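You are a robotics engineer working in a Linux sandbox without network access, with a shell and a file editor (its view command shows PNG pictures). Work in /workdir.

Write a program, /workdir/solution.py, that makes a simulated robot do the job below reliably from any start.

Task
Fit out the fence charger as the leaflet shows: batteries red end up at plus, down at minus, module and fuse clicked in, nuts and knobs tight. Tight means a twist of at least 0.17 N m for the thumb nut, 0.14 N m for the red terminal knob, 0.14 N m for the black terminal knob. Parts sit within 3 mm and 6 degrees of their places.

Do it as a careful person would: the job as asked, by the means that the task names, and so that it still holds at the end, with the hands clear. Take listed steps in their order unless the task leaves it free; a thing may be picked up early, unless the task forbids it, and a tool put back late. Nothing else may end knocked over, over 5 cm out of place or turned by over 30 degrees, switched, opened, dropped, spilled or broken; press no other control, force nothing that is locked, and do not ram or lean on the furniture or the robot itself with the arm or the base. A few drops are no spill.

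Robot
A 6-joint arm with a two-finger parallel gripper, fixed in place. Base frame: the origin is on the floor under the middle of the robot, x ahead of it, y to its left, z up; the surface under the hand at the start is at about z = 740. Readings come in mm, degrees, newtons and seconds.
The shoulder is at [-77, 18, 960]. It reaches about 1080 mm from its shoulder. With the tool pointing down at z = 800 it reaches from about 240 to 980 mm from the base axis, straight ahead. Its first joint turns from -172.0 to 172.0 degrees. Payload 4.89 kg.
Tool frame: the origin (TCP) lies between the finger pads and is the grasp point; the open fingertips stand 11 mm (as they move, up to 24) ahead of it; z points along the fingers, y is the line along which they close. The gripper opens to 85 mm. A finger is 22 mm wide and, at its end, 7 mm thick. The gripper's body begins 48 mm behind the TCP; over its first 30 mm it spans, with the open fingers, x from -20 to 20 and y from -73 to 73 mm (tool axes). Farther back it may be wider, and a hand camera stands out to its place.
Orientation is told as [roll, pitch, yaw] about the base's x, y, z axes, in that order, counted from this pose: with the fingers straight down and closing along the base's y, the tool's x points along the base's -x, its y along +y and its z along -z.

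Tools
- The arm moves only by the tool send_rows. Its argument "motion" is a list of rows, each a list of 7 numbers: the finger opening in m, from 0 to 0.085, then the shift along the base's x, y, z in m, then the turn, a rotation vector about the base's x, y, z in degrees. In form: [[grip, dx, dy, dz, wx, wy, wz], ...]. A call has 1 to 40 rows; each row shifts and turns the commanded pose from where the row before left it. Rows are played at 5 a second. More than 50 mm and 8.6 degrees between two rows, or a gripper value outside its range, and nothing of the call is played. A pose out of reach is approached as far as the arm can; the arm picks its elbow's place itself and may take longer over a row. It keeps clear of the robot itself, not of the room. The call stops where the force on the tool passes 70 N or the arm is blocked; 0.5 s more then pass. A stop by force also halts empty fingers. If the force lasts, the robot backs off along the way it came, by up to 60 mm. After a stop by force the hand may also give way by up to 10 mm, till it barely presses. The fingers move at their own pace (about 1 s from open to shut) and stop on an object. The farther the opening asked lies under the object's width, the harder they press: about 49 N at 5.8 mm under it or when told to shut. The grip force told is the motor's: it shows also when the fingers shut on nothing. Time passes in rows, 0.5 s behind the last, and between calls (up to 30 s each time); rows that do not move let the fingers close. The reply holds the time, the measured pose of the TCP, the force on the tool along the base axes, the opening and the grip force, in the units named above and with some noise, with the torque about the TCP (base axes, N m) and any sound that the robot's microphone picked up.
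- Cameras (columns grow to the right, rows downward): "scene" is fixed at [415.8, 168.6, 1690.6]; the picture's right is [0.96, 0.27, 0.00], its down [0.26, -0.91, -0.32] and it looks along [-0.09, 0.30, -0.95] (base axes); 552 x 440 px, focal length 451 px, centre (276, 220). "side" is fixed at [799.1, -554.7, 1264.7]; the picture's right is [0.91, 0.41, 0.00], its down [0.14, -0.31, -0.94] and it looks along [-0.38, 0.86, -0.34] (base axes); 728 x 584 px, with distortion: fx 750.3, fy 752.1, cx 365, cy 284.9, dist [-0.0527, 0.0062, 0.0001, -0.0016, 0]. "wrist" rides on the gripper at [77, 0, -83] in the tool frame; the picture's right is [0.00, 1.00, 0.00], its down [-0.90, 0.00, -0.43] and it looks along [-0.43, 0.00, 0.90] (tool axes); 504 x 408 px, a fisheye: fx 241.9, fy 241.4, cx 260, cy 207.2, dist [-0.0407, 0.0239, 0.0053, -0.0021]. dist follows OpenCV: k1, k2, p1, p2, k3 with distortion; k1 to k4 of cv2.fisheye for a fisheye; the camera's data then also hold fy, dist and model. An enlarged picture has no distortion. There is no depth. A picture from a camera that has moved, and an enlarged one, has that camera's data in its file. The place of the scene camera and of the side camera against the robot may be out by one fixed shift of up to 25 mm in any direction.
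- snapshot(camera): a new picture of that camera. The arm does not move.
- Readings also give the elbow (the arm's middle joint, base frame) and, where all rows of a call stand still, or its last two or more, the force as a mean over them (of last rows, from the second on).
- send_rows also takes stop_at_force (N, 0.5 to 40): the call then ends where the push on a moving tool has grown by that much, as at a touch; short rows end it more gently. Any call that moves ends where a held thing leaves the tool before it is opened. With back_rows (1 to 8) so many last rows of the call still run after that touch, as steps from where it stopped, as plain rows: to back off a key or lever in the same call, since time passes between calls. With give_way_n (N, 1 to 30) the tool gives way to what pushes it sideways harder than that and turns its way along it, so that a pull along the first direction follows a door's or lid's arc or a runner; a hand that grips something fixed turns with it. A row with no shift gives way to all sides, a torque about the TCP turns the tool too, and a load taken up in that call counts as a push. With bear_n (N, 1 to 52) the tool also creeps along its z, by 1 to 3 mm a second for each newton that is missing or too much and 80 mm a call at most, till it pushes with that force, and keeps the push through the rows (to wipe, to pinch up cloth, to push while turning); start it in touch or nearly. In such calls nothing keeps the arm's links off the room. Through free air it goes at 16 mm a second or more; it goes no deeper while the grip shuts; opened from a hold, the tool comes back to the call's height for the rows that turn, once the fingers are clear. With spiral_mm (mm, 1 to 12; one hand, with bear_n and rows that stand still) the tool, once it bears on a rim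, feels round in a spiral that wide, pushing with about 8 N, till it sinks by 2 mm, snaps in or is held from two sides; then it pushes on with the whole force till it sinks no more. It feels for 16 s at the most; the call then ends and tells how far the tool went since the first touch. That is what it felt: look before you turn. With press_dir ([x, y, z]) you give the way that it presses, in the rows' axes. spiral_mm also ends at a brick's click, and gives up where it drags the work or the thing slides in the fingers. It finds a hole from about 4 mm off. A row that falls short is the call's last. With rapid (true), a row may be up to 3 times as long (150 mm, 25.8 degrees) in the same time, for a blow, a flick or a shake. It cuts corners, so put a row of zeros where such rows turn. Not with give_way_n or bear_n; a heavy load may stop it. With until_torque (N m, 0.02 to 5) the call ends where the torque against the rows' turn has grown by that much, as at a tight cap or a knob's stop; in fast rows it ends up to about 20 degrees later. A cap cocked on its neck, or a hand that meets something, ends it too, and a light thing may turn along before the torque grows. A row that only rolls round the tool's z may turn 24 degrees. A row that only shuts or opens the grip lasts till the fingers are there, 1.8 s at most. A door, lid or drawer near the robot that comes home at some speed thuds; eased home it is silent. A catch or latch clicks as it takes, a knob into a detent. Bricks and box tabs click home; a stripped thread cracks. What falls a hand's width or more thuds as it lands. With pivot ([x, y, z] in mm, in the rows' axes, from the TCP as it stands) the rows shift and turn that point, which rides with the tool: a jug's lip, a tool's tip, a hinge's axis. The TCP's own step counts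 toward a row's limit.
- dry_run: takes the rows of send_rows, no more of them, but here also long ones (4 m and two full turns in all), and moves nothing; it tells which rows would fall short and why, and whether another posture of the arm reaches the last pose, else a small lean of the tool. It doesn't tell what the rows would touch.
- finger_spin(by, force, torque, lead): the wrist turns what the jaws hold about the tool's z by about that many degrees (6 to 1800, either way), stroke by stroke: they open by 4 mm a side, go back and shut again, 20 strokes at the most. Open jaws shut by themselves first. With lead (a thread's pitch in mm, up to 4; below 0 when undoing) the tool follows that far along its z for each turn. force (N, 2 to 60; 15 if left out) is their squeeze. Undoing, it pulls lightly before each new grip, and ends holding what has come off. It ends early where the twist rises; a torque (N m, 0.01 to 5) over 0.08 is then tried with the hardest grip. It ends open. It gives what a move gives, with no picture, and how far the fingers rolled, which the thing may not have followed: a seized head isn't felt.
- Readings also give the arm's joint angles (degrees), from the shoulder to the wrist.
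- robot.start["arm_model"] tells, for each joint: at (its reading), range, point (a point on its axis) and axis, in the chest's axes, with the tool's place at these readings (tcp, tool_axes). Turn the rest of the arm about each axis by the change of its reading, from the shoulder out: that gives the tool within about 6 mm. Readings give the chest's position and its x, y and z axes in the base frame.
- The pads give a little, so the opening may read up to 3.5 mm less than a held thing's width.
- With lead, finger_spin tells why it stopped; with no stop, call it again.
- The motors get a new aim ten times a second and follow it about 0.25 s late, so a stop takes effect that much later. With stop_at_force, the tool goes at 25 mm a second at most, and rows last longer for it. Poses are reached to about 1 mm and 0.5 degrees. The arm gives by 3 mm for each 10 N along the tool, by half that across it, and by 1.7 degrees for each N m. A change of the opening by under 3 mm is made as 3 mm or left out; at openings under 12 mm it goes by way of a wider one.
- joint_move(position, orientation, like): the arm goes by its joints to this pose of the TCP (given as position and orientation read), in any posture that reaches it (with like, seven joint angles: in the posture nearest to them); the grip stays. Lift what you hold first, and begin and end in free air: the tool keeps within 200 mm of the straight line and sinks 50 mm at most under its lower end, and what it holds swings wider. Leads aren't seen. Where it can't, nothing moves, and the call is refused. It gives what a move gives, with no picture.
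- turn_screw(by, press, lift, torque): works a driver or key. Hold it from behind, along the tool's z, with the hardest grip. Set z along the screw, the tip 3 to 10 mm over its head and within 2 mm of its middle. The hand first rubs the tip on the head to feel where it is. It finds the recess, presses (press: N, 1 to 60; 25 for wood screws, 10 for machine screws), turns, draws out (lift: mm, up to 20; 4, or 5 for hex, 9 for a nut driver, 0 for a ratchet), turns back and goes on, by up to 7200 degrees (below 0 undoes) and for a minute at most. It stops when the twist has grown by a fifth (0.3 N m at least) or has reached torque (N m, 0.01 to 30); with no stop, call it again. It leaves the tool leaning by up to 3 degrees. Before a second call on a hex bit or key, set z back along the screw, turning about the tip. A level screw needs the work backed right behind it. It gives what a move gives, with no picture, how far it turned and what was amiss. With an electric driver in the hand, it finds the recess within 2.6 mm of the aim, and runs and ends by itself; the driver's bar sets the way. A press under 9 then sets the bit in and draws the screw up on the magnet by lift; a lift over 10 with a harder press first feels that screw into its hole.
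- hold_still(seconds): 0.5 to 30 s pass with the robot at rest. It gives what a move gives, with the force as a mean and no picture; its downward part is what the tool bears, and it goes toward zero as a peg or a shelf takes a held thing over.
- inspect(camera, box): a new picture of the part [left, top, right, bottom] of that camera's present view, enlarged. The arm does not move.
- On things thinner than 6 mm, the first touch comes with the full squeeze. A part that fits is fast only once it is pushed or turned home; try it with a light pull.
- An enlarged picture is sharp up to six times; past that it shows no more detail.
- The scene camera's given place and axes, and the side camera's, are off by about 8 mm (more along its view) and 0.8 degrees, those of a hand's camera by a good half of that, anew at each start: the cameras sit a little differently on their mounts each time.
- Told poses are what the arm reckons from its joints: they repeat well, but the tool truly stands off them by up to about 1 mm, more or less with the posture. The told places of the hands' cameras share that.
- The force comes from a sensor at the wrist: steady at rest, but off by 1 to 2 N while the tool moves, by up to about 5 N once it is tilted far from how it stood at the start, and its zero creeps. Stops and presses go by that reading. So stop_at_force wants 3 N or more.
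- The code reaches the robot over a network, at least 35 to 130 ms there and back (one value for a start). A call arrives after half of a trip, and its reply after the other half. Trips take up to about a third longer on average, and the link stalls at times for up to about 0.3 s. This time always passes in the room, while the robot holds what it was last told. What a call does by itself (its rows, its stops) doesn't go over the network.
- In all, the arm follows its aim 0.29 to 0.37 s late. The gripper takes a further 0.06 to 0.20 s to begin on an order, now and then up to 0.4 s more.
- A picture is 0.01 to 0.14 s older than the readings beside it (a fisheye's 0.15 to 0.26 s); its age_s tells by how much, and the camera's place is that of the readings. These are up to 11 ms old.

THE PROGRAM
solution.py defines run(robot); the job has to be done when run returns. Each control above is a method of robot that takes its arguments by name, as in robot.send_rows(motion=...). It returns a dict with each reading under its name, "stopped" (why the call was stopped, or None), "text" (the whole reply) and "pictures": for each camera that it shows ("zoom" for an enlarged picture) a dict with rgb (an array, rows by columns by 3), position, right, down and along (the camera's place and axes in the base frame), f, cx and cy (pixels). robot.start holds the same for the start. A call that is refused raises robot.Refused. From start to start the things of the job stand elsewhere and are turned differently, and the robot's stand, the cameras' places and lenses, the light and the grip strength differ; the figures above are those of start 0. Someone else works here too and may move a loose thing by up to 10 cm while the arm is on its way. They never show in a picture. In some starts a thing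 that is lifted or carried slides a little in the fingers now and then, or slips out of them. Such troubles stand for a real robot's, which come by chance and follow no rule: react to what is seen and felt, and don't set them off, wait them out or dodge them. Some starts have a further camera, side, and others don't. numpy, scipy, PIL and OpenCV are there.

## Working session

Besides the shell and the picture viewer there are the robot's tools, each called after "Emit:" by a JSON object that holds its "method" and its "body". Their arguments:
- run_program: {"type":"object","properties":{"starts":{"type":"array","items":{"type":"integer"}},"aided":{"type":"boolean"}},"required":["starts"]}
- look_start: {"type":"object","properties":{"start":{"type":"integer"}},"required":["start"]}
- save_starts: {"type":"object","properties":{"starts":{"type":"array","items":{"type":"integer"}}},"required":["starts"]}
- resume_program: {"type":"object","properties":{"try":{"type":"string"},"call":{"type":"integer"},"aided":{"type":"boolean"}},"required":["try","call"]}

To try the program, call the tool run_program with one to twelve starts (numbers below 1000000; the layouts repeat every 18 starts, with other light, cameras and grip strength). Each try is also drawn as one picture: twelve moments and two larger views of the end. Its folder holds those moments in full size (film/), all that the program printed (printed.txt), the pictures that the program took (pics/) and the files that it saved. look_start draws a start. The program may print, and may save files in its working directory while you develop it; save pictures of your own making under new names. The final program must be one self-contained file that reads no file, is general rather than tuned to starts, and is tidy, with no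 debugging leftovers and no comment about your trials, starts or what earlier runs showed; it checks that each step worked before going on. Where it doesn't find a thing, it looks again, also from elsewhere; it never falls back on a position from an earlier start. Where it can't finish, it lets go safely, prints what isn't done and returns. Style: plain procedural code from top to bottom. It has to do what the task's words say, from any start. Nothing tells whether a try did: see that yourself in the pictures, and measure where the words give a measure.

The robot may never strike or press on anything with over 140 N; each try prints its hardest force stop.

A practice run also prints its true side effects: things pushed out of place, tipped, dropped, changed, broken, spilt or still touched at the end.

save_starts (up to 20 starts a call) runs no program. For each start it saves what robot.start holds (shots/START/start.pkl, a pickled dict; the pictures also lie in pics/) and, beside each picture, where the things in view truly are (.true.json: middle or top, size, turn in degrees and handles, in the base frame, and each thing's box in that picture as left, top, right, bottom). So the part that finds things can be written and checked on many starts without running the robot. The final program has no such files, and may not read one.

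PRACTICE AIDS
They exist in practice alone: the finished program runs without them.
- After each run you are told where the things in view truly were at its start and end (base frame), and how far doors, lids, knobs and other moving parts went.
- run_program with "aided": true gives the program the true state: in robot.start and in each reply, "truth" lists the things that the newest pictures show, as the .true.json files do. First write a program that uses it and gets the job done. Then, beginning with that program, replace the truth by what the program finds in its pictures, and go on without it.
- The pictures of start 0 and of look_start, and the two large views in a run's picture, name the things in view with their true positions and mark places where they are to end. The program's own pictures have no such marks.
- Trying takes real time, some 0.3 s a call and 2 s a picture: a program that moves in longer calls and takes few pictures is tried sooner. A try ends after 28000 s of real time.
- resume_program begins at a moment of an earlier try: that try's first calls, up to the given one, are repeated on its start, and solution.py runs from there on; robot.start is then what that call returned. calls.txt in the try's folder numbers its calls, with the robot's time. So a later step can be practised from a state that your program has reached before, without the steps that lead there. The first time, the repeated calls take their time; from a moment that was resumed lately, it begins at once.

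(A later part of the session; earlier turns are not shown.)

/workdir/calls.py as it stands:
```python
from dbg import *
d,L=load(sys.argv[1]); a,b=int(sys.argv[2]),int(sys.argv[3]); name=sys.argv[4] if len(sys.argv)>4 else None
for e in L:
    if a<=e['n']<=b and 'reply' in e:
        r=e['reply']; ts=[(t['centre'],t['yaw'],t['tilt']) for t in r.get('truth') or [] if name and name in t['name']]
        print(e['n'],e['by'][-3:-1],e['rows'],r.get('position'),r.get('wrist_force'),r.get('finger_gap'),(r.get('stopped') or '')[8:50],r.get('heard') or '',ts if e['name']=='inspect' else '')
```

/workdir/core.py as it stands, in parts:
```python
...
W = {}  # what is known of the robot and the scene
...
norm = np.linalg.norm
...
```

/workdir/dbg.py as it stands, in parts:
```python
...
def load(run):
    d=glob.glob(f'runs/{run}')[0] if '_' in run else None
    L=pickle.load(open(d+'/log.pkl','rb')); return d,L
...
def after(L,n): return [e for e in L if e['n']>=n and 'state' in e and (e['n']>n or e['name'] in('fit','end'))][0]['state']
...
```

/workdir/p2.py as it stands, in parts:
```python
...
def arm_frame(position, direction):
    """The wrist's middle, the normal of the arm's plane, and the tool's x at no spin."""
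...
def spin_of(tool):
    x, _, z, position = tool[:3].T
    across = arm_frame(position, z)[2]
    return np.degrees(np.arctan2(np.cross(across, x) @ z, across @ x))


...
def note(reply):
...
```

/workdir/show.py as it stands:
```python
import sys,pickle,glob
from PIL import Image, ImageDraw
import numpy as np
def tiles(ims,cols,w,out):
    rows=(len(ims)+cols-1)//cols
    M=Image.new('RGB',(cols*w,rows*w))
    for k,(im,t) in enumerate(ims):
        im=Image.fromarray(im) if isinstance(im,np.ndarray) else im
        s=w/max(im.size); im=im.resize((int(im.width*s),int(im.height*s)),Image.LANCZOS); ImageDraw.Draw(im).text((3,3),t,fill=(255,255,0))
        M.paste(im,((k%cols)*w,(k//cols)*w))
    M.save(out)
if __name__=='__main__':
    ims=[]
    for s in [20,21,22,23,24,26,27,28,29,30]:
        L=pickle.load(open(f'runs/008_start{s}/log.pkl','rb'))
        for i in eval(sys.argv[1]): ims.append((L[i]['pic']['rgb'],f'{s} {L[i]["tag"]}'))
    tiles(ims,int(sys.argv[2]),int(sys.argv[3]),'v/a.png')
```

View /workdir/v/a.png

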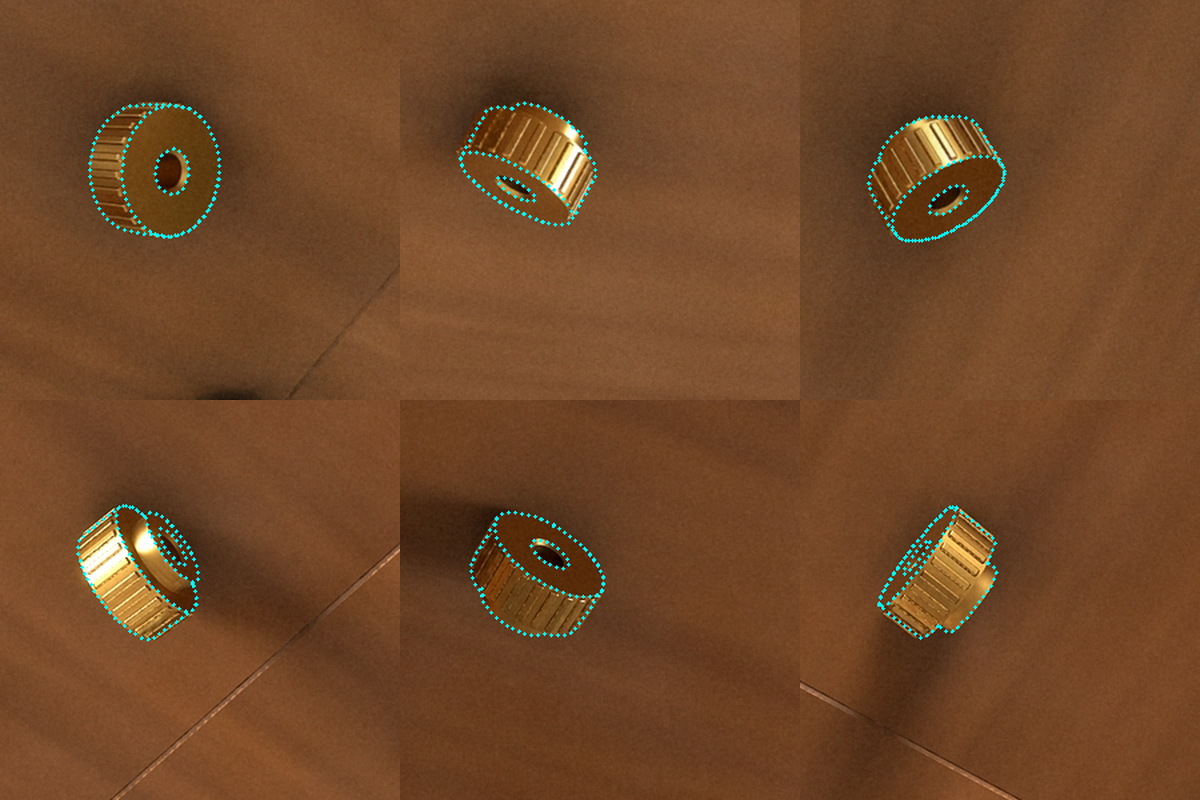

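```bash
cd /workdir; python calls.py 019_start239 895 907 black | cut -c1-170; python dbg.py 400 019_start239:887,891,899,907,919,921,923,925
```

```text
895 ['pick_up', 'jaws'] 3 [544.4, -44.5, 766.4] [0.6, 2.2, -0.4] 25.1   
896 ['fetch', 'pick_up'] 3 [544.4, -44.6, 775.5] [1.2, 1.9, -1.3] 25.1   
897 ['fetch', 'pick_up'] 4 [543.9, -44.2, 823.2] [0.3, 2.1, -1.6] 25.1   
898 ['set_down', 'travel'] 36 [426.1, 222.8, 910.0] [0.0, 2.1, -1.4] 25.1   
899 ['set_down', 'measure_hold'] 0 None None None   [([438.0, 234.0, 897.0], 90.0, 103)]
900 ['settle', 'move'] 11 [426.2, 222.7, 910.0] [0.3, 2.0, -1.5] 25.1   
901 ['settle', 'move'] 11 [426.2, 222.7, 910.0] [0.3, 1.8, -1.2] 25.1   
902 ['settle', 'move'] 11 [426.2, 222.7, 910.0] [0.3, 1.8, -1.2] 25.1   
903 ['set_down', 'lower'] 14 [426.2, 222.7, 910.0] [0.3, 1.5, -1.4] 25.1   
904 ['let_go', 'jaws'] 2 [426.1, 222.7, 910.0] [1.0, 1.6, -0.8] 34.1  thud 
905 ['withdraw', 'move'] 5 [426.2, 223.3, 965.1] [0.3, 2.7, -2.1] 34.1   
906 ['look_at', 'travel'] 16 [388.2, 371.1, 952.2] [1.0, 1.4, -0.2] 84.9   
907 ['confirmed', 'look_at'] 0 None None None   [([523.0, 209.0, 751.0], -81.0, 180)]
```

View /workdir/v/a.png

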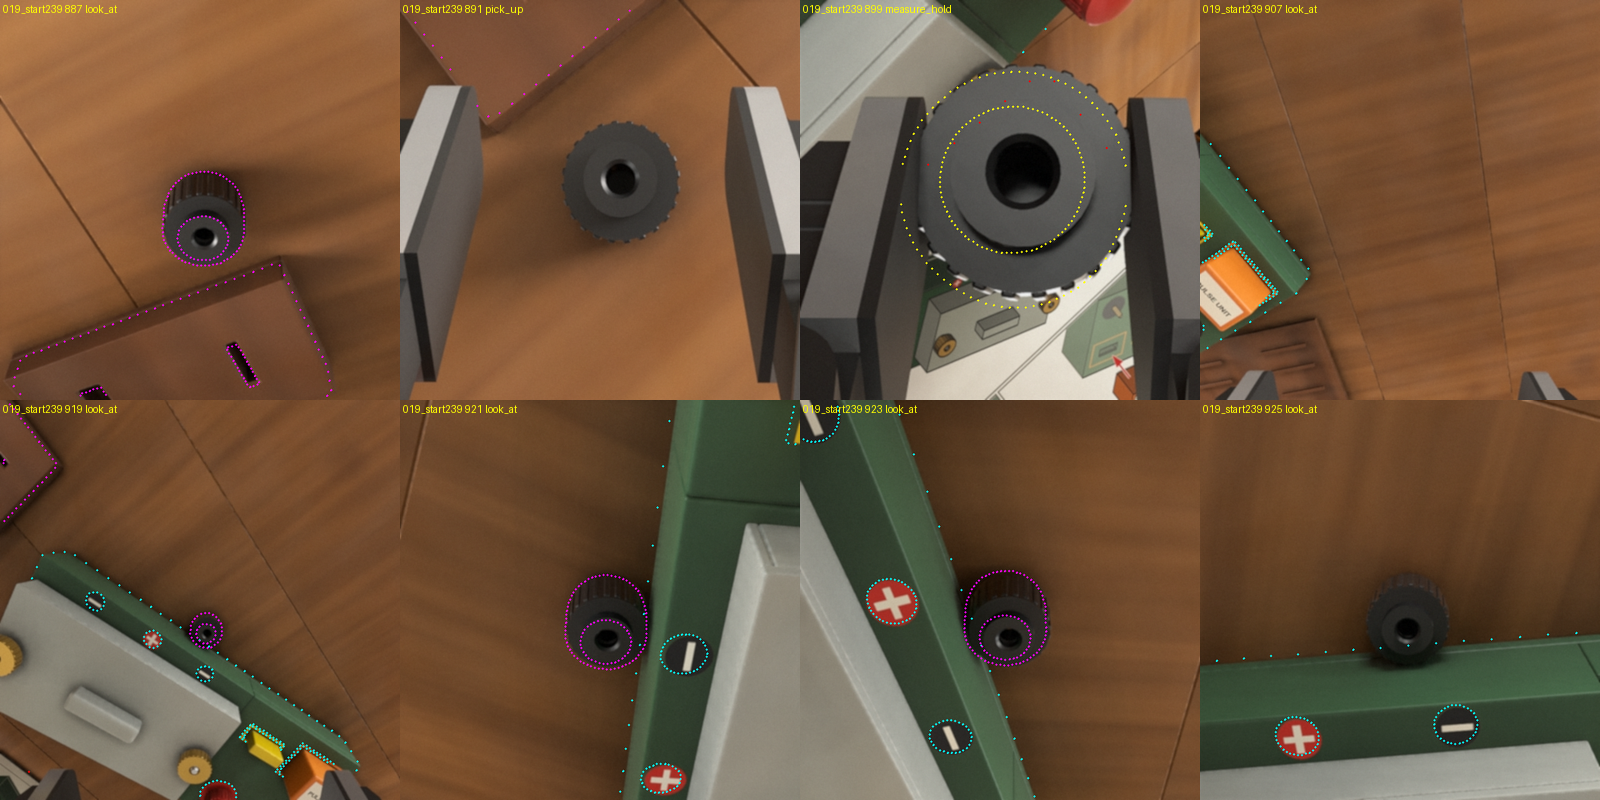

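```bash
cd /workdir; cat > t75.py <<'E'
from t25 import *
d,L=load('019_start239')
for e in L:
    if e['n'] in(897,898,900,903) and 'reply' in e: print(e['n'],{k:v for k,v in e['reply'].items() if k not in('truth','chest axes','chest position')},e.get('text','')[:300])
W.clear(); W.update(after(L,898)); print(W['aim'], spin_of(W['aim']), W['shoulder'], arm_frame(W['aim'][:3,3],W['aim'][:3,2]))
E
python t75.py; sed -n '898,901p' runs/019_start239/calls.txt | cut -c1-400; python -c "
import pickle;s=pickle.load(open('/workdir/shots/0/start.pkl','rb'));print(s['arm_model'])"
```

```text
897 {'stopped': None, 'clock': 1885.6, 'position': [543.9, -44.2, 823.2], 'orientation': [-0.8, 45.0, -131.4], 'wrist_force': [0.3, 2.1, -1.6], 'wrist_torque': [-0.08, 0.01, -0.13], 'finger_gap': 25.1, 'grip_force': 39.7, 'joint angles': [-44.1, 18.9, 0.0, 138.2, 153.3, 45.1, 85.4], 'elbow': [163.9, -91.0, 1361.9], "joints allow a turn about the tool's z of": [90.0, -260.0]} 
898 {'stopped': None, 'clock': 1890.8, 'position': [426.1, 222.8, 910.0], 'orientation': [44.7, -19.9, -22.1], 'wrist_force': [0.0, 2.1, -1.4], 'wrist_torque': [-0.09, -0.02, -0.15], 'finger_gap': 25.1, 'grip_force': 39.8, 'joint angles': [-11.3, -1.8, 0.0, 159.0, 186.1, 49.8, 13.3], 'elbow': [47.9, 9.9, 1385.0], 'out of reach, approached as far as the arm can': "row 22 (row 22: the arm would meet the robot's body; short by 3.0 mm and 1.0 degrees)", "joints allow a turn about the tool's z of": [160.0, -180.0]} 
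900 {'stopped': None, 'clock': 1892.0, 'position': [426.2, 222.7, 910.0], 'orientation': [44.7, -19.9, -22.1], 'wrist_force': [0.3, 2.0, -1.5], 'wrist_torque': [-0.07, 0.0, -0.12], 'finger_gap': 25.1, 'grip_force': 39.6, 'joint angles': [-11.3, -1.9, 0.0, 159.0, 186.1, 49.8, 13.3], 'elbow': [47.9, 9.9, 1385.0], 'out of reach, approached as far as the arm can': "row 1 (row 1: the arm would meet the robot's body; short by 19.0 mm and 7.0 degrees)", "joints allow a turn about the tool's z of": [160.0, -180.0]} 
903 {'stopped': None, 'clock': 1897.3, 'position': [426.2, 222.7, 910.0], 'orientation': [44.7, -19.9, -22.1], 'wrist_force': [0.3, 1.5, -1.4], 'mean force': [0.23, 1.85, -1.25], 'wrist_torque': [-0.02, 0.01, -0.1], 'finger_gap': 25.1, 'grip_force': 40.4, 'joint angles': [-11.3, -1.9, 0.0, 159.0, 186.1, 49.8, 13.3], 'elbow': [47.9, 9.9, 1385.0], "joints allow a turn about the tool's z of": [160.0, -180.0]} 
[[ -0.43  -0.74   0.51 372.79]
 [ -0.48   0.67   0.57 346.55]
 [ -0.76   0.    -0.65 763.9 ]
 [  0.     0.     0.     1.  ]] -19.22059539889607 [ 60.    0.1 960. ] (array([248.89, 209.32, 920.04]), array([-0.33,  0.94,  0.  ]), array([-0.65, -0.23, -0.72]))
898 1890.8 s send_rows
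899 1890.9 s inspect
900 1892.0 s send_rows
901 1892.9 s send_rows
{'at': [82.29, 1.2, 0.0, 103.44, 104.62, 90.01, 82.31], 'range': [[-170.0, 170.0], [-95.0, 112.0], [0.0, 0.0], [2.0, 164.0], [-66.0, 273.0], [-170.0, 170.0], [-175.0, 175.0]], 'point': [[60.0, 0.0, 0.0], [-76.8, 18.5, 0.0], [-76.8, 18.5, 0.0], [54.3, 9.7, 424.9], [105.1, 385.6, 325.8], [-20.7, 402.6, 325.8], [-7.3, 501.7, 225.8]], 'axis': [[0.0, 0.0, 1.0], [-0.991, 0.1342, 0.0], [0.0, 0.0, 0.0], [-0.991, 0.1342, 0.0], [0.991, -0.1342, 0.0], [-0.1342, -0.991, 0.0004], [0.0001, -0.0004, -1.0]], 'slides': [False, False, False, False, False, False, False], 'tcp': [-7.3, 501.6, 83.8], 'tool_axes': [[-1.0, 0.0003, -0.0001], [0.0003, 1.0, -0.0004], [0.0001, -0.0004, -1.0]]}
```

```bash
cd /workdir; cat > t76.py <<'E'
from dbg import *
import collections
keys=collections.Counter(); lo=[]
for d in sorted(glob.glob('runs/01[0-9]_*')):
    try: L=pickle.load(open(d+'/log.pkl','rb'))
    except Exception: continue
    for e in L:
        r=e.get('reply') or {}
        keys.update(r.keys())
        if 'joint angles' in r: lo.append((r['joint angles'][3],d[5:],e['n'],e['by'][-3:-1],r['joint angles']))
        for k in r:
            if k.startswith('out of'): print(d[5:],e['n'],e['by'][-3:-1],r['joint angles'],r[k][:120])
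print(keys)
lo.sort(key=lambda x:-x[0]); seen=set()
for x in lo:
    if x[1] not in seen and len(seen)<14: seen.add(x[1]); print(x)
E
python t76.py
```

```text
010_start8 640 ['look_at', 'travel'] [66.0, -16.2, 0.0, 109.4, 93.3, 89.8, -8.6] row 4 (row 4: the arm would meet the robot's body; short by 9.0 mm and 1.0 degrees)
010_start8 642 ['look_at', 'travel'] [66.2, -16.1, 0.0, 109.2, 93.3, 90.0, -8.5] row 1 (row 1: the arm would meet the robot's body; short by 41.0 mm and 7.0 degrees)
010_start8 644 ['look_at', 'travel'] [65.2, -16.1, 0.0, 109.2, 93.2, 89.9, -8.1] row 1 (row 1: the arm would meet the robot's body; short by 32.0 mm and 5.0 degrees)
010_start8 662 ['look_at', 'travel'] [62.5, -15.7, 0.0, 108.7, 93.0, 90.2, -66.5] row 5 (row 5: the arm would meet the robot's body; short by 24.0 mm and 3.0 degrees)
010_start8 664 ['look_at', 'travel'] [62.3, -15.9, 0.0, 108.9, 93.0, 90.1, -66.3] row 1 (row 1: the arm would meet the robot's body; short by 39.0 mm and 6.0 degrees)
014_start0 59 ['go', 'travel'] [48.5, 45.8, 0.0, 156.6, 255.3, 64.0, -2.1] row 9 (row 9: the arm would meet the robot's body; short by 11.0 mm and 5.0 degrees)
014_start0 60 ['go', 'go'] [48.6, 46.1, 0.0, 156.6, 255.7, 64.2, -2.0] row 1 (row 1: the arm would meet the robot's body; short by 13.0 mm and 0.0 degrees)
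014_start0 62 ['look_at', 'travel'] [48.9, -16.9, 0.0, 144.9, 155.9, 74.4, -4.8] row 4 (row 4: the arm would meet the robot's body; short by 12.0 mm and 3.0 degrees)
014_start10 40 ['go', 'travel'] [46.4, 46.3, 0.0, 156.7, 261.5, 64.4, 0.2] row 10 (row 10: the arm would meet the robot's body; short by 18.0 mm and 6.0 degrees)
014_start10 41 ['go', 'go'] [47.2, 46.6, 0.0, 156.6, 261.8, 65.1, 0.7] row 6 (row 6: the arm would meet the robot's body; short by 3.0 mm and 0.0 degrees)
014_start10 166 ['go', 'travel'] [8.3, 48.6, 0.0, 156.5, 261.5, 64.1, -1.5] row 9 (row 9: the arm would meet the robot's body; short by 8.0 mm and 3.0 degrees)
014_start13 112 ['go', 'travel'] [50.0, 50.7, 0.0, 148.9, 263.7, 62.0, 0.1] row 12 (row 12: the arm would meet the robot's body; short by 5.0 mm and 1.0 degrees)
014_start13 135 ['go', 'travel'] [42.0, 52.5, 0.0, 153.7, 267.6, 58.7, 2.6] row 16 (row 16: the arm would meet the robot's body; short by 10.0 mm and 5.0 degrees)
017_start200 462 ['look_at', 'travel'] [59.7, -15.8, 0.0, 108.9, 93.3, 90.0, 33.8] row 7 (row 7: the arm would meet the robot's body; short by 33.0 mm and 4.0 degrees)
017_start200 464 ['look_at', 'travel'] [59.6, -15.8, 0.0, 109.0, 93.3, 90.0, 33.7] row 1 (row 1: the arm would meet the robot's body; short by 38.0 mm and 6.0 degrees)
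017_start200 494 ['look_at', 'travel'] [55.1, -16.0, 0.0, 109.1, 93.2, 89.8, -66.7] row 7 (row 7: the arm would meet the robot's body; short by 39.0 mm and 5.0 degrees)
017_start200 496 ['look_at', 'travel'] [55.1, -15.9, 0.0, 109.0, 93.2, 89.9, -66.7] row 1 (row 1: the arm would meet the robot's body; short by 39.0 mm and 6.0 degrees)
017_start202 201 ['look_at', 'travel'] [58.1, -15.8, 0.0, 108.8, 93.1, 90.1, -50.0] row 5 (row 5: the arm would meet the robot's body; short by 38.0 mm and 5.0 degrees)
017_start202 348 ['look_at', 'travel'] [60.7, -15.8, 0.0, 108.9, 93.3, 89.8, -7.5] row 4 (row 4: the arm would meet the robot's body; short by 23.0 mm and 3.0 degrees)
017_start202 388 ['look_at', 'travel'] [56.2, -15.8, 0.0, 108.9, 93.0, 90.3, -65.8] row 5 (row 5: the arm would meet the robot's body; short by 30.0 mm and 4.0 degrees)
017_start202 390 ['look_at', 'travel'] [56.1, -15.8, 0.0, 108.9, 93.0, 90.3, -65.4] row 1 (row 1: the arm would meet the robot's body; short by 40.0 mm and 7.0 degrees)
018_start206 327 ['look_at', 'travel'] [63.6, -16.0, 0.0, 109.1, 93.4, 90.2, -50.7] row 5 (row 5: the arm would meet the robot's body; short by 27.0 mm and 3.0 degrees)
018_start206 329 ['look_at', 'travel'] [63.7, -15.9, 0.0, 109.0, 93.3, 90.3, -50.6] row 1 (row 1: the arm would meet the robot's body; short by 41.0 mm and 7.0 degrees)
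018_start206 359 ['look_at', 'travel'] [62.0, -15.8, 0.0, 108.9, 93.0, 89.9, -66.8] row 5 (row 5: the arm would meet the robot's body; short by 22.0 mm and 2.0 degrees)
018_start206 361 ['look_at', 'travel'] [62.1, -15.7, 0.0, 108.9, 92.9, 90.0, -66.7] row 1 (row 1: the arm would meet the robot's body; short by 41.0 mm and 7.0 degrees)
018_start208 292 ['look_at', 'travel'] [71.1, -15.4, 0.0, 108.7, 93.1, 89.9, -8.6] row 3 (row 3: the arm would meet the robot's body; short by 42.0 mm and 4.0 degrees)
018_start208 294 ['look_at', 'travel'] [70.6, -15.8, 0.0, 109.0, 93.0, 90.0, -8.4] row 1 (row 1: the arm would meet the robot's body; short by 36.0 mm and 6.0 degrees)
018_start208 296 ['look_at', 'travel'] [67.4, -16.1, 0.0, 109.2, 92.9, 89.9, -8.1] row 1 (row 1: the arm would meet the robot's body; short by 19.0 mm and 3.0 degrees)
018_start208 324 ['look_at', 'travel'] [66.5, -16.1, 0.0, 109.1, 92.9, 89.8, -66.8] row 3 (row 3: the arm would meet the robot's body; short by 19.0 mm and 2.0 degrees)
018_start208 326 ['look_at', 'travel'] [66.6, -16.0, 0.0, 109.0, 92.9, 89.9, -66.7] row 1 (row 1: the arm would meet the robot's body; short by 40.0 mm and 6.0 degrees)
018_start208 328 ['look_at', 'travel'] [66.6, -16.0, 0.0, 109.0, 92.9, 89.9, -66.7] row 1 (row 1: the arm would meet the robot's body; short by 40.0 mm and 6.0 degrees)
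018_start210 225 ['look_at', 'travel'] [61.1, -15.6, 0.0, 108.8, 93.0, 90.0, 33.5] row 7 (row 7: the arm would meet the robot's body; short by 19.0 mm and 2.0 degrees)
018_start210 227 ['look_at', 'travel'] [61.2, -15.5, 0.0, 108.7, 92.9, 90.1, 33.6] row 1 (row 1: the arm would meet the robot's body; short by 41.0 mm and 6.0 degrees)
018_start210 229 ['look_at', 'travel'] [60.0, -15.6, 0.0, 108.7, 92.9, 90.1, 33.5] row 1 (row 1: the arm would meet the robot's body; short by 34.0 mm and 5.0 degrees)
018_start210 249 ['look_at', 'travel'] [56.2, -15.7, 0.0, 109.0, 93.2, 90.0, -67.8] row 7 (row 7: the arm would meet the robot's body; short by 28.0 mm and 3.0 degrees)
018_start210 251 ['look_at', 'travel'] [56.0, -15.7, 0.0, 108.9, 93.1, 90.1, -67.6] row 1 (row 1: the arm would meet the robot's body; short by 37.0 mm and 5.0 degrees)
018_start213 230 ['look_at', 'travel'] [63.2, -15.8, 0.0, 109.0, 93.2, 90.2, 35.3] row 3 (row 3: the arm would meet the robot's body; short by 33.0 mm and 5.0 degrees)
018_start213 232 ['look_at', 'travel'] [63.3, -15.8, 0.0, 108.9, 93.2, 90.2, 35.3] row 1 (row 1: the arm would meet the robot's body; short by 41.0 mm and 7.0 degrees)
018_start213 254 ['look_at', 'travel'] [59.4, -15.7, 0.0, 108.8, 93.1, 89.9, -65.1] row 3 (row 3: the arm would meet the robot's body; short by 31.0 mm and 4.0 degrees)
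018_start213 256 ['look_at', 'travel'] [59.3, -15.7, 0.0, 108.8, 93.0, 90.0, -65.3] row 1 (row 1: the arm would meet the robot's body; short by 39.0 mm and 6.0 degrees)
018_start221 292 ['look_at', 'travel'] [33.3, -23.2, 0.0, 113.7, 90.9, 89.9, -10.2] row 12 (row 12: the arm would meet the robot's body; short by 4.0 mm and 1.0 degrees)
019_start231 836 ['pick_up', 'lower'] [42.2, 53.2, 0.0, 146.3, 251.2, 67.8, 163.4] row 5 (row 5: the arm would meet the robot's body; short by 4.0 mm and 0.0 degrees)
019_start231 837 ['settle', 'move'] [42.2, 53.2, 0.0, 146.3, 251.2, 67.8, 163.4] row 1 (row 1: the arm would meet the robot's body; short by 17.0 mm and 0.0 degrees)
019_start231 838 ['settle', 'move'] [42.2, 53.2, 0.0, 146.3, 251.2, 67.8, 163.4] row 1 (row 1: the arm would meet the robot's body; short by 17.0 mm and 0.0 degrees)
019_start231 839 ['settle', 'move'] [42.2, 53.2, 0.0, 146.3, 251.2, 67.8, 163.4] row 1 (row 1: the arm would meet the robot's body; short by 17.0 mm and 0.0 degrees)
019_start239 898 ['set_down', 'travel'] [-11.3, -1.8, 0.0, 159.0, 186.1, 49.8, 13.3] row 22 (row 22: the arm would meet the robot's body; short by 3.0 mm and 1.0 degrees)
019_start239 900 ['settle', 'move'] [-11.3, -1.9, 0.0, 159.0, 186.1, 49.8, 13.3] row 1 (row 1: the arm would meet the robot's body; short by 19.0 mm and 7.0 degrees)
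019_start239 901 ['settle', 'move'] [-11.3, -1.9, 0.0, 159.0, 186.1, 49.8, 13.3] row 1 (row 1: the arm would meet the robot's body; short by 19.0 mm and 7.0 degrees)
019_start239 902 ['settle', 'move'] [-11.3, -1.9, 0.0, 159.0, 186.1, 49.8, 13.3] row 1 (row 1: the arm would meet the robot's body; short by 19.0 mm and 7.0 degrees)
Counter({'truth': 33356, 'stopped': 33292, 'clock': 25922, 'position': 25922, 'orientation': 25922, 'wrist_force': 25922, 'wrist_torque': 25922, 'finger_gap': 25922, 'grip_force': 25922, 'joint angles': 25922, 'elbow': 25922, 'chest position': 25922, 'chest axes': 25922, "joints allow a turn about the tool's z of": 25722, 'mean force': 15331, '1.71 times; it has an f, cx and cy of its own': 786, '1.72 times; it has an f, cx and cy of its own': 632, 'stops so far': 454, '1.31 times; it has an f, cx and cy of its own': 391, '1.30 times; it has an f, cx and cy of its own': 259, '1.70 times; it has an f, cx and cy of its own': 249, '1.73 times; it has an f, cx and cy of its own': 215, 'stopped in row 6': 171, '4.38 times; it has an f, cx and cy of its own': 134, '2.61 times; it has an f, cx and cy of its own': 131, '2.63 times; it has an f, cx and cy of its own': 118, '4.39 times; it has an f, cx and cy of its own': 117, 'stopped in row 13': 113, 'stopped in row 7': 111, '2.62 times; it has an f, cx and cy of its own': 96, '1.07 times; it has an f, cx and cy of its own': 94, 'taken': 92, 'stopped in row 5': 91, 'stopped in row 11': 86, 'heard': 78, '3.57 times; it has an f, cx and cy of its own': 74, 'stopped in row 14': 72, '3.58 times; it has an f, cx and cy of its own': 72, '3.56 times; it has an f, cx and cy of its own': 70, '2.64 times; it has an f, cx and cy of its own': 70, 'stopped in row 12': 67, '4.37 times; it has an f, cx and cy of its own':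 67, '2.60 times; it has an f, cx and cy of its own': 65, '1.69 times; it has an f, cx and cy of its own': 64, '1.22 times; it has an f, cx and cy of its own': 60, '3.55 times; it has an f, cx and cy of its own': 60, '4.27 times; it has an f, cx and cy of its own': 58, '1.32 times; it has an f, cx and cy of its own': 55, '1.74 times; it has an f, cx and cy of its own': 54, '1.06 times; it has an f, cx and cy of its own': 51, '3.59 times; it has an f, cx and cy of its own': 50, '4.29 times; it has an f, cx and cy of its own': 49, 'out of reach, approached as far as the arm can': 49, '2.92 times; it has an f, cx and cy of its own': 49, '1.21 times; it has an f, cx and cy of its own': 48, 'stopped in row 8': 47, '3.52 times; it has an f, cx and cy of its own': 46, '2.65 times; it has an f, cx and cy of its own': 46, '4.30 times; it has an f, cx and cy of its own': 44, '3.54 times; it has an f, cx and cy of its own': 44, '4.28 times; it has an f, cx and cy of its own': 40, '1.29 times; it has an f, cx and cy of its own': 40, '3.99 times; it has an f, cx and cy of its own': 40, '3.51 times; it has an f, cx and cy of its own': 40, '4.36 times; it has an f, cx and cy of its own': 40, '3.49 times; it has an f, cx and cy of its own': 40, '3.53 times; it has an f, cx and cy of its own': 40, '4.26 times; it has an f, cx and cy of its own': 39, 'stopped in row 10': 36, '3.60 times; it has an f, cx and cy of its own': 35, '3.13 times; it has an f, cx and cy of its own': 34, '3.97 times; it has an f, cx and cy of its own': 34, '4.25 times; it has an f, cx and cy of its own': 33, 'stopped in row 9': 33, 'stopped in row 15': 32, '5.58 times; it has an f, cx and cy of its own': 32, '2.93 times; it has an f, cx and cy of its own': 31, '3.61 times; it has an f, cx and cy of its own': 31, '4.21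 times; it has an f, cx and cy of its own': 30, '4.32 times; it has an f, cx and cy of its own': 29, '1.20 times; it has an f, cx and cy of its own': 29, '1.05 times; it has an f, cx and cy of its own': 28, '3.12 times; it has an f, cx and cy of its own': 28, '3.37 times; it has an f, cx and cy of its own': 28, '3.50 times; it has an f, cx and cy of its own': 28, '4.23 times; it has an f, cx and cy of its own': 27, '3.17 times; it has an f, cx and cy of its own': 27, '4.24 times; it has an f, cx and cy of its own': 26, '3.38 times; it has an f, cx and cy of its own': 26, '3.14 times; it has an f, cx and cy of its own': 26, 'stopped in row 4': 26, '3.36 times; it has an f, cx and cy of its own': 26, '2.91 times; it has an f, cx and cy of its own': 25, '1.14 times; it has an f, cx and cy of its own': 25, '3.98 times; it has an f, cx and cy of its own': 24, '1.13 times; it has an f, cx and cy of its own': 24, '4.22 times; it has an f, cx and cy of its own': 23, '4.31 times; it has an f, cx and cy of its own': 22, '3.15 times; it has an f, cx and cy of its own': 22, '3.35 times; it has an f, cx and cy of its own': 22, '1.19 times; it has an f, cx and cy of its own': 21, '5.56 times; it has an f, cx and cy of its own': 20, '4.35 times; it has an f, cx and cy of its own': 20, '2.94 times; it has an f, cx and cy of its own': 20, '5.54 times; it has an f, cx and cy of its own': 19, '1.97 times; it has an f, cx and cy of its own': 18, '3.62 times; it has an f, cx and cy of its own': 18, '3.48 times; it has an f, cx and cy of its own': 17, '3.95 times; it has an f, cx and cy of its own': 16, '4.20 times; it has an f, cx and cy of its own': 16, '2.90 times; it has an f, cx and cy of its own': 16, '2.59 times; it has an f, cx and cy of its own': 16, '5.55 times; it has an f, cx and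 cy of its own': 15, '3.34 times; it has an f, cx and cy of its own': 15, '3.11 times; it has an f, cx and cy of its own': 14, '1.89 times; it has an f, cx and cy of its own': 14, '3.16 times; it has an f, cx and cy of its own': 14, '5.57 times; it has an f, cx and cy of its own': 14, '1.98 times; it has an f, cx and cy of its own': 14, '3.71 times; it has an f, cx and cy of its own': 14, '2.95 times; it has an f, cx and cy of its own': 13, '3.66 times; it has an f, cx and cy of its own': 13, '1.84 times; it has an f, cx and cy of its own': 13, '3.63 times; it has an f, cx and cy of its own': 13, '1.28 times; it has an f, cx and cy of its own': 12, '1.15 times; it has an f, cx and cy of its own': 12, '1.95 times; it has an f, cx and cy of its own': 12, '5.50 times; it has an f, cx and cy of its own': 12, '1.90 times; it has an f, cx and cy of its own': 12, '1.44 times; it has an f, cx and cy of its own': 12, '5.60 times; it has an f, cx and cy of its own': 12, '1.80 times; it has an f, cx and cy of its own': 12, '3.69 times; it has an f, cx and cy of its own': 12, '3.39 times; it has an f, cx and cy of its own': 12, '1.68 times; it has an f, cx and cy of its own': 11, '1.86 times; it has an f, cx and cy of its own': 11, '3.40 times; it has an f, cx and cy of its own': 11, '1.33 times; it has an f, cx and cy of its own': 11, '1.78 times; it has an f, cx and cy of its own': 11, '5.51 times; it has an f, cx and cy of its own': 11, '4.18 times; it has an f, cx and cy of its own': 11, '3.10 times; it has an f, cx and cy of its own': 11, '5.52 times; it has an f, cx and cy of its own': 11, '1.79 times; it has an f, cx and cy of its own': 11, '5.74 times; it has an f, cx and cy of its own': 11, '4.34 times; it has an f, cx and c< truncated 1965 characters >own': 7, '3.92 times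; it has an f, cx and cy of its own': 7, '4.33 times; it has an f, cx and cy of its own': 7, '1.43 times; it has an f, cx and cy of its own': 7, '3.20 times; it has an f, cx and cy of its own': 7, '3.73 times; it has an f, cx and cy of its own': 7, '1.51 times; it has an f, cx and cy of its own': 7, '2.05 times; it has an f, cx and cy of its own': 7, '3.72 times; it has an f, cx and cy of its own': 7, '5.71 times; it has an f, cx and cy of its own': 7, '1.91 times; it has an f, cx and cy of its own': 7, '5.69 times; it has an f, cx and cy of its own': 7, '1.46 times; it has an f, cx and cy of its own': 7, '1.92 times; it has an f, cx and cy of its own': 7, '5.41 times; it has an f, cx and cy of its own': 7, '5.46 times; it has an f, cx and cy of its own': 7, '1.65 times; it has an f, cx and cy of its own': 6, '1.61 times; it has an f, cx and cy of its own': 6, '1.59 times; it has an f, cx and cy of its own': 6, '5.61 times; it has an f, cx and cy of its own': 6, '1.57 times; it has an f, cx and cy of its own': 6, 'stopped in row 17': 6, '3.65 times; it has an f, cx and cy of its own': 6, '2.96 times; it has an f, cx and cy of its own': 6, '4.41 times; it has an f, cx and cy of its own': 6, '3.21 times; it has an f, cx and cy of its own': 6, '1.58 times; it has an f, cx and cy of its own': 6, '5.72 times; it has an f, cx and cy of its own': 6, '5.37 times; it has an f, cx and cy of its own': 6, '1.94 times; it has an f, cx and cy of its own': 6, '4.00 times; it has an f, cx and cy of its own': 6, '1.54 times; it has an f, cx and cy of its own': 6, '5.16 times; it has an f, cx and cy of its own': 6, '3.68 times; it has an f, cx and cy of its own': 6, '1.12 times; it has an f, cx and cy of its own': 5, '4.08 times; it has an f, cx and cy of its own': 5, '4.02 times; it has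 an f, cx and cy of its own': 5, '2.89 times; it has an f, cx and cy of its own': 5, '2.00 times; it has an f, cx and cy of its own': 5, '1.52 times; it has an f, cx and cy of its own': 5, '1.64 times; it has an f, cx and cy of its own': 5, '4.04 times; it has an f, cx and cy of its own': 5, '3.27 times; it has an f, cx and cy of its own': 5, '2.84 times; it has an f, cx and cy of its own': 5, '5.17 times; it has an f, cx and cy of its own': 5, '5.73 times; it has an f, cx and cy of its own': 5, '5.48 times; it has an f, cx and cy of its own': 5, '4.17 times; it has an f, cx and cy of its own': 5, '3.29 times; it has an f, cx and cy of its own': 5, '3.22 times; it has an f, cx and cy of its own': 5, '1.49 times; it has an f, cx and cy of its own': 5, '3.19 times; it has an f, cx and cy of its own': 5, '5.49 times; it has an f, cx and cy of its own': 5, '5.21 times; it has an f, cx and cy of its own': 5, '3.26 times; it has an f, cx and cy of its own': 5, '5.45 times; it has an f, cx and cy of its own': 5, '3.09 times; it has an f, cx and cy of its own': 5, '5.28 times; it has an f, cx and cy of its own': 5, '5.40 times; it has an f, cx and cy of its own': 5, '4.07 times; it has an f, cx and cy of its own': 5, '5.64 times; it has an f, cx and cy of its own': 5, '4.16 times; it has an f, cx and cy of its own': 5, '4.15 times; it has an f, cx and cy of its own': 5, '4.06 times; it has an f, cx and cy of its own': 5, '3.41 times; it has an f, cx and cy of its own': 5, '1.37 times; it has an f, cx and cy of its own': 5, '4.14 times; it has an f, cx and cy of its own': 5, '2.88 times; it has an f, cx and cy of its own': 4, '3.05 times; it has an f, cx and cy of its own': 4, '4.88 times; it has an f, cx and cy of its own': 4, '2.99 times; it has an f, cx and cy of its own': 4,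 '3.89 times; it has an f, cx and cy of its own': 4, '2.08 times; it has an f, cx and cy of its own': 4, '5.15 times; it has an f, cx and cy of its own': 4, '3.75 times; it has an f, cx and cy of its own': 4, '2.02 times; it has an f, cx and cy of its own': 4, '4.45 times; it has an f, cx and cy of its own': 4, '5.23 times; it has an f, cx and cy of its own': 4, '4.40 times; it has an f, cx and cy of its own': 4, '4.13 times; it has an f, cx and cy of its own': 4, '1.62 times; it has an f, cx and cy of its own': 4, '2.21 times; it has an f, cx and cy of its own': 4, '1.48 times; it has an f, cx and cy of its own': 4, '4.47 times; it has an f, cx and cy of its own': 4, '1.82 times; it has an f, cx and cy of its own': 4, '2.07 times; it has an f, cx and cy of its own': 4, '3.23 times; it has an f, cx and cy of its own': 4, '0.93 times; it has an f, cx and cy of its own': 4, '1.47 times; it has an f, cx and cy of its own': 4, '5.47 times; it has an f, cx and cy of its own': 4, '3.83 times; it has an f, cx and cy of its own': 4, '3.94 times; it has an f, cx and cy of its own': 4, '2.14 times; it has an f, cx and cy of its own': 4, '1.53 times; it has an f, cx and cy of its own': 4, '5.66 times; it has an f, cx and cy of its own': 4, '5.75 times; it has an f, cx and cy of its own': 4, '5.06 times; it has an f, cx and cy of its own': 4, '3.02 times; it has an f, cx and cy of its own': 4, '3.25 times; it has an f, cx and cy of its own': 4, '1.60 times; it has an f, cx and cy of its own': 4, '3.01 times; it has an f, cx and cy of its own': 4, '5.70 times; it has an f, cx and cy of its own': 4, '1.39 times; it has an f, cx and cy of its own': 4, '1.40 times; it has an f, cx and cy of its own': 4, '3.31 times; it has an f, cx and cy of its own': 4, '2.01 times; it has an f, cx and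 cy of its own': 4, '2.10 times; it has an f, cx and cy of its own': 4, '3.44 times; it has an f, cx and cy of its own': 4, '2.86 times; it has an f, cx and cy of its own': 3, '2.87 times; it has an f, cx and cy of its own': 3, '4.49 times; it has an f, cx and cy of its own': 3, '2.97 times; it has an f, cx and cy of its own': 3, '4.43 times; it has an f, cx and cy of its own': 3, '5.63 times; it has an f, cx and cy of its own': 3, '2.20 times; it has an f, cx and cy of its own': 3, '5.05 times; it has an f, cx and cy of its own': 3, '3.03 times; it has an f, cx and cy of its own': 3, '3.30 times; it has an f, cx and cy of its own': 3, '3.77 times; it has an f, cx and cy of its own': 3, '4.42 times; it has an f, cx and cy of its own': 3, '4.44 times; it has an f, cx and cy of its own': 3, '1.63 times; it has an f, cx and cy of its own': 3, '0.91 times; it has an f, cx and cy of its own': 3, '0.49 times; it has an f, cx and cy of its own': 3, '3.80 times; it has an f, cx and cy of its own': 3, '3.78 times; it has an f, cx and cy of its own': 3, '1.67 times; it has an f, cx and cy of its own': 3, '2.18 times; it has an f, cx and cy of its own': 3, '1.42 times; it has an f, cx and cy of its own': 3, '5.76 times; it has an f, cx and cy of its own': 3, '2.11 times; it has an f, cx and cy of its own': 3, '5.42 times; it has an f, cx and cy of its own': 3, '4.54 times; it has an f, cx and cy of its own': 3, '1.50 times; it has an f, cx and cy of its own': 3, '3.43 times; it has an f, cx and cy of its own': 3, '1.75 times; it has an f, cx and cy of its own': 3, 'stopped in row 16': 3, '5.39 times; it has an f, cx and cy of its own': 3, '4.10 times; it has an f, cx and cy of its own': 3, '5.03 times; it has an f, cx and cy of its own': 3, '0.94 times; it has an f, cx and cy of its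 own': 3, '4.11 times; it has an f, cx and cy of its own': 3, '2.25 times; it has an f, cx and cy of its own': 3, '2.80 times; it has an f, cx and cy of its own': 3, '5.53 times; it has an f, cx and cy of its own': 3, '2.27 times; it has an f, cx and cy of its own': 2, '5.09 times; it has an f, cx and cy of its own': 2, '5.14 times; it has an f, cx and cy of its own': 2, '2.85 times; it has an f, cx and cy of its own': 2, '2.04 times; it has an f, cx and cy of its own': 2, '3.46 times; it has an f, cx and cy of its own': 2, '5.08 times; it has an f, cx and cy of its own': 2, '4.93 times; it has an f, cx and cy of its own': 2, '1.27 times; it has an f, cx and cy of its own': 2, '5.27 times; it has an f, cx and cy of its own': 2, '4.48 times; it has an f, cx and cy of its own': 2, '4.53 times; it has an f, cx and cy of its own': 2, '4.52 times; it has an f, cx and cy of its own': 2, '0.89 times; it has an f, cx and cy of its own': 2, '5.38 times; it has an f, cx and cy of its own': 2, '5.18 times; it has an f, cx and cy of its own': 2, '2.33 times; it has an f, cx and cy of its own': 2, '3.79 times; it has an f, cx and cy of its own': 2, '3.85 times; it has an f, cx and cy of its own': 2, '5.65 times; it has an f, cx and cy of its own': 2, '3.84 times; it has an f, cx and cy of its own': 2, '3.06 times; it has an f, cx and cy of its own': 2, '2.12 times; it has an f, cx and cy of its own': 2, '5.20 times; it has an f, cx and cy of its own': 2, '4.09 times; it has an f, cx and cy of its own': 2, '3.04 times; it has an f, cx and cy of its own': 2, '4.92 times; it has an f, cx and cy of its own': 2, '2.22 times; it has an f, cx and cy of its own': 2, '4.19 times; it has an f, cx and cy of its own': 2, '4.12 times; it has an f, cx and cy of its own': 2, '5.04 times; it has an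 f, cx and cy of its own': 2, '2.09 times; it has an f, cx and cy of its own': 2, '5.29 times; it has an f, cx and cy of its own': 2, '2.15 times; it has an f, cx and cy of its own': 2, '1.34 times; it has an f, cx and cy of its own': 2, '3.47 times; it has an f, cx and cy of its own': 2, '5.33 times; it has an f, cx and cy of its own': 2, '5.10 times; it has an f, cx and cy of its own': 2, '1.11 times; it has an f, cx and cy of its own': 2, '2.67 times; it has an f, cx and cy of its own': 2, '1.23 times; it has an f, cx and cy of its own': 2, '2.28 times; it has an f, cx and cy of its own': 2, '4.03 times; it has an f, cx and cy of its own': 2, '4.99 times; it has an f, cx and cy of its own': 2, '4.80 times; it has an f, cx and cy of its own': 2, '1.66 times; it has an f, cx and cy of its own': 2, '0.74 times; it has an f, cx and cy of its own': 2, '2.78 times; it has an f, cx and cy of its own': 1, '2.79 times; it has an f, cx and cy of its own': 1, '4.75 times; it has an f, cx and cy of its own': 1, '4.96 times; it has an f, cx and cy of its own': 1, '4.89 times; it has an f, cx and cy of its own': 1, '4.01 times; it has an f, cx and cy of its own': 1, '3.93 times; it has an f, cx and cy of its own': 1, '1.09 times; it has an f, cx and cy of its own': 1, '2.83 times; it has an f, cx and cy of its own': 1, '4.94 times; it has an f, cx and cy of its own': 1, '4.46 times; it has an f, cx and cy of its own': 1, 'stopped in row 19': 1, '3.32 times; it has an f, cx and cy of its own': 1, '4.50 times; it has an f, cx and cy of its own': 1, 'the tool went since the first touch': 1, '4.66 times; it has an f, cx and cy of its own': 1, '5.77 times; it has an f, cx and cy of its own': 1, '2.23 times; it has an f, cx and cy of its own': 1, '4.98 times; it has an f, cx and cy of its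 own': 1, '4.95 times; it has an f, cx and cy of its own': 1, '3.82 times; it has an f, cx and cy of its own': 1, '3.87 times; it has an f, cx and cy of its own': 1, '1.26 times; it has an f, cx and cy of its own': 1, '0.90 times; it has an f, cx and cy of its own': 1, '2.24 times; it has an f, cx and cy of its own': 1, '5.35 times; it has an f, cx and cy of its own': 1, '5.36 times; it has an f, cx and cy of its own': 1, '0.75 times; it has an f, cx and cy of its own': 1, '0.92 times; it has an f, cx and cy of its own': 1, 'stopped in row 2': 1, '1.17 times; it has an f, cx and cy of its own': 1, '3.45 times; it has an f, cx and cy of its own': 1, '4.62 times; it has an f, cx and cy of its own': 1, '4.55 times; it has an f, cx and cy of its own': 1, '5.07 times; it has an f, cx and cy of its own': 1, 'stopped in row 25': 1, '4.57 times; it has an f, cx and cy of its own': 1, '2.37 times; it has an f, cx and cy of its own': 1, '2.17 times; it has an f, cx and cy of its own': 1, '1.38 times; it has an f, cx and cy of its own': 1, '4.74 times; it has an f, cx and cy of its own': 1, '0.84 times; it has an f, cx and cy of its own': 1, '2.13 times; it has an f, cx and cy of its own': 1, '4.56 times; it has an f, cx and cy of its own': 1, '5.32 times; it has an f, cx and cy of its own': 1, '5.31 times; it has an f, cx and cy of its own': 1, '4.59 times; it has an f, cx and cy of its own': 1, '5.22 times; it has an f, cx and cy of its own': 1, '1.83 times; it has an f, cx and cy of its own': 1, 'stopped in row 18': 1, '4.67 times; it has an f, cx and cy of its own': 1, '3.28 times; it has an f, cx and cy of its own': 1, '2.03 times; it has an f, cx and cy of its own': 1, '1.16 times; it has an f, cx and cy of its own': 1, '1.76 times; it has an f, cx and cy of its own': 1, '2.82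 times; it has an f, cx and cy of its own': 1, '3.00 times; it has an f, cx and cy of its own': 1, '2.73 times; it has an f, cx and cy of its own': 1, '4.65 times; it has an f, cx and cy of its own': 1, '2.81 times; it has an f, cx and cy of its own': 1, '2.77 times; it has an f, cx and cy of its own': 1, '4.64 times; it has an f, cx and cy of its own': 1, '4.60 times; it has an f, cx and cy of its own': 1, '1.36 times; it has an f, cx and cy of its own': 1, '1.10 times; it has an f, cx and cy of its own': 1, '4.83 times; it has an f, cx and cy of its own': 1, '2.44 times; it has an f, cx and cy of its own': 1, '4.77 times; it has an f, cx and cy of its own': 1, '1.35 times; it has an f, cx and cy of its own': 1, '2.19 times; it has an f, cx and cy of its own': 1, '5.34 times; it has an f, cx and cy of its own': 1, '1.25 times; it has an f, cx and cy of its own': 1, '2.29 times; it has an f, cx and cy of its own': 1, '3.90 times; it has an f, cx and cy of its own': 1, '4.90 times; it has an f, cx and cy of its own': 1})
(159.2, '019_start240', 994, ['pick_up', 'lower'], [-12.9, -0.9, 0.0, 159.2, 158.5, 90.1, -151.5])
(159.1, '019_start239', 904, ['let_go', 'jaws'], [-11.2, -1.6, 0.0, 159.1, 186.9, 50.0, 13.4])
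(156.7, '014_start10', 40, ['go', 'travel'], [46.4, 46.3, 0.0, 156.7, 261.5, 64.4, 0.2])
(156.6, '014_start0', 59, ['go', 'travel'], [48.5, 45.8, 0.0, 156.6, 255.3, 64.0, -2.1])
(156.3, '019_start233', 237, ['fetch', 'pick_up'], [-48.7, 32.0, 0.0, 156.3, 229.5, 69.9, 158.4])
(155.5, '019_start236', 746, ['pick_up', 'travel'], [28.5, 29.6, 0.0, 155.5, 218.4, 58.1, 141.7])
(153.7, '014_start13', 135, ['go', 'travel'], [42.0, 52.5, 0.0, 153.7, 267.6, 58.7, 2.6])
(152.9, '013_start12', 370, ['fetch', 'pick_up'], [48.1, 33.3, 0.0, 152.9, 229.8, 101.1, 11.6])
(152.9, '018_start222', 325, ['pick_up', 'jaws'], [10.4, 8.7, 0.0, 152.9, 161.8, 89.6, -5.0])
(151.3, '017_start203', 280, ['pick_up', 'travel'], [-35.3, 30.4, 0.0, 151.3, 224.1, 74.0, -16.5])
(150.8, '018_start215', 182, ['fetch', 'pick_up'], [19.5, 30.1, 0.0, 150.8, 221.9, 109.5, 21.2])
(149.4, '019_start231', 843, ['withdraw', 'move'], [42.2, 39.8, 0.0, 149.4, 240.9, 67.9, 163.4])
(149.4, '019_start234', 1087, ['set_down', 'travel'], [53.4, 26.2, 0.0, 149.4, 214.0, 88.9, -1.4])
(148.2, '019_start241', 827, ['withdraw', 'move'], [36.3, 39.3, 0.0, 148.2, 234.9, 70.6, -17.0])
```

```bash
cd /workdir; cat > t77.py <<'E'
from dbg import *
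rows=[]
for d in sorted(glob.glob('runs/01[0-9]_*')):
    try: L=pickle.load(open(d+'/log.pkl','rb')); W.update([e for e in L if 'state' in e][0]['state'])
    except Exception: continue
    for e in L:
        r=e.get('reply') or {}
        if 'joint angles' not in r: continue
        W['heard']=''; note(r); t=W['tool']
        wrist,normal,across=arm_frame(t[:3,3],t[:3,2]); end=wrist+100*across-127*normal; ahead=np.cross(normal,Z); sh=W['shoulder']
        rows.append([any(k.startswith('out of') for k in r),*np.array(r['joint angles'])[[0,1,3,4,5]],(wrist-sh)@ahead,wrist[2]-sh[2],(end-sh)@ahead,end[2]-sh[2],norm((wrist-sh)[:2]),norm(wrist[:2]),sh[0]])
R=np.array(rows); np.save('reach.npy',R); np.set_printoptions(precision=0)
print('fail q1 q2 q4 q5 q6 wout wup eout eup wrad wbase shx')
F=R[R[:,0]>0]; print(np.unique((F[:,1:]/[12,3,3,6,9,15,15,15,15,15,15,1]).round(),axis=0,return_index=True)[1].shape); print(F[np.unique((F[:,2:]/[4,4,8,30,25,25,25,25,25,25,1]).round(),axis=0,return_index=True)[1]][:,1:])
G=R[R[:,0]==0]
for name,c in (('q2',2),('wout',6),('eout',8),('wrad',10)): print(name,np.percentile(G[:,c],[0,.02,.1,.5,2,10]))
import matplotlib; matplotlib.use('Agg')
E
python t77.py 2>&1 | grep -v -i matplotlib | head -40
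```

```text
fail q1 q2 q4 q5 q6 wout wup eout eup wrad wbase shx
(20,)
[[  33.  -23.  114.   91.   90.  324.  388.  224.  388.  351.  388.   60.]
 [  66.  -16.  109.   93.   90.  373.  387.  273.  386.  396.  405.   60.]
 [  61.  -16.  109.   93.   90.  376.  387.  276.  387.  399.  413.   60.]
 [  67.  -16.  109.   93.   90.  375.  387.  275.  388.  398.  406.   60.]
 [  61.  -16.  109.   93.   90.  378.  387.  278.  388.  401.  415.   60.]
 [  60.  -16.  109.   93.   90.  376.  388.  276.  387.  399.  414.   60.]
 [  62.  -16.  109.   93.   90.  376.  388.  276.  388.  399.  412.   60.]
 [  60.  -16.  109.   93.   90.  376.  388.  276.  388.  399.  414.   60.]
 [  49.  -17.  145.  156.   74.  273.  212.  185.  165.  304.  325.   60.]
 [ -11.   -2.  159.  186.   50.  226.  112.  138.   63.  263.  320.   60.]
 [  48.   46.  157.  255.   64.  216.   13.  155.  -66.  254.  271.   60.]
 [  49.   46.  157.  256.   64.  215.   13.  155.  -67.  254.  270.   60.]
 [   8.   49.  156.  262.   64.  208.    9.  153.  -74.  248.  295.   60.]
 [  46.   46.  157.  262.   64.  207.   18.  155.  -68.  246.  264.   60.]
 [  42.   53.  146.  251.   68.  272.  -36.  210. -115.  303.  330.   60.]
 [  50.   51.  149.  264.   62.  241.  -10.  198. -100.  276.  293.   60.]
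 [  42.   52.  154.  268.   59.  212.   -5.  164.  -93.  251.  273.   60.]]
q2 [-38. -37. -22.  -7.   2.  19.]
wout [209. 225. 239. 287. 339. 448.]
eout [119. 132. 151. 202. 260. 358.]
wrad [248. 262. 274. 317. 365. 467.]
Traceback (most recent call last):
  File "/workdir/t77.py", line 17, in <module>
```

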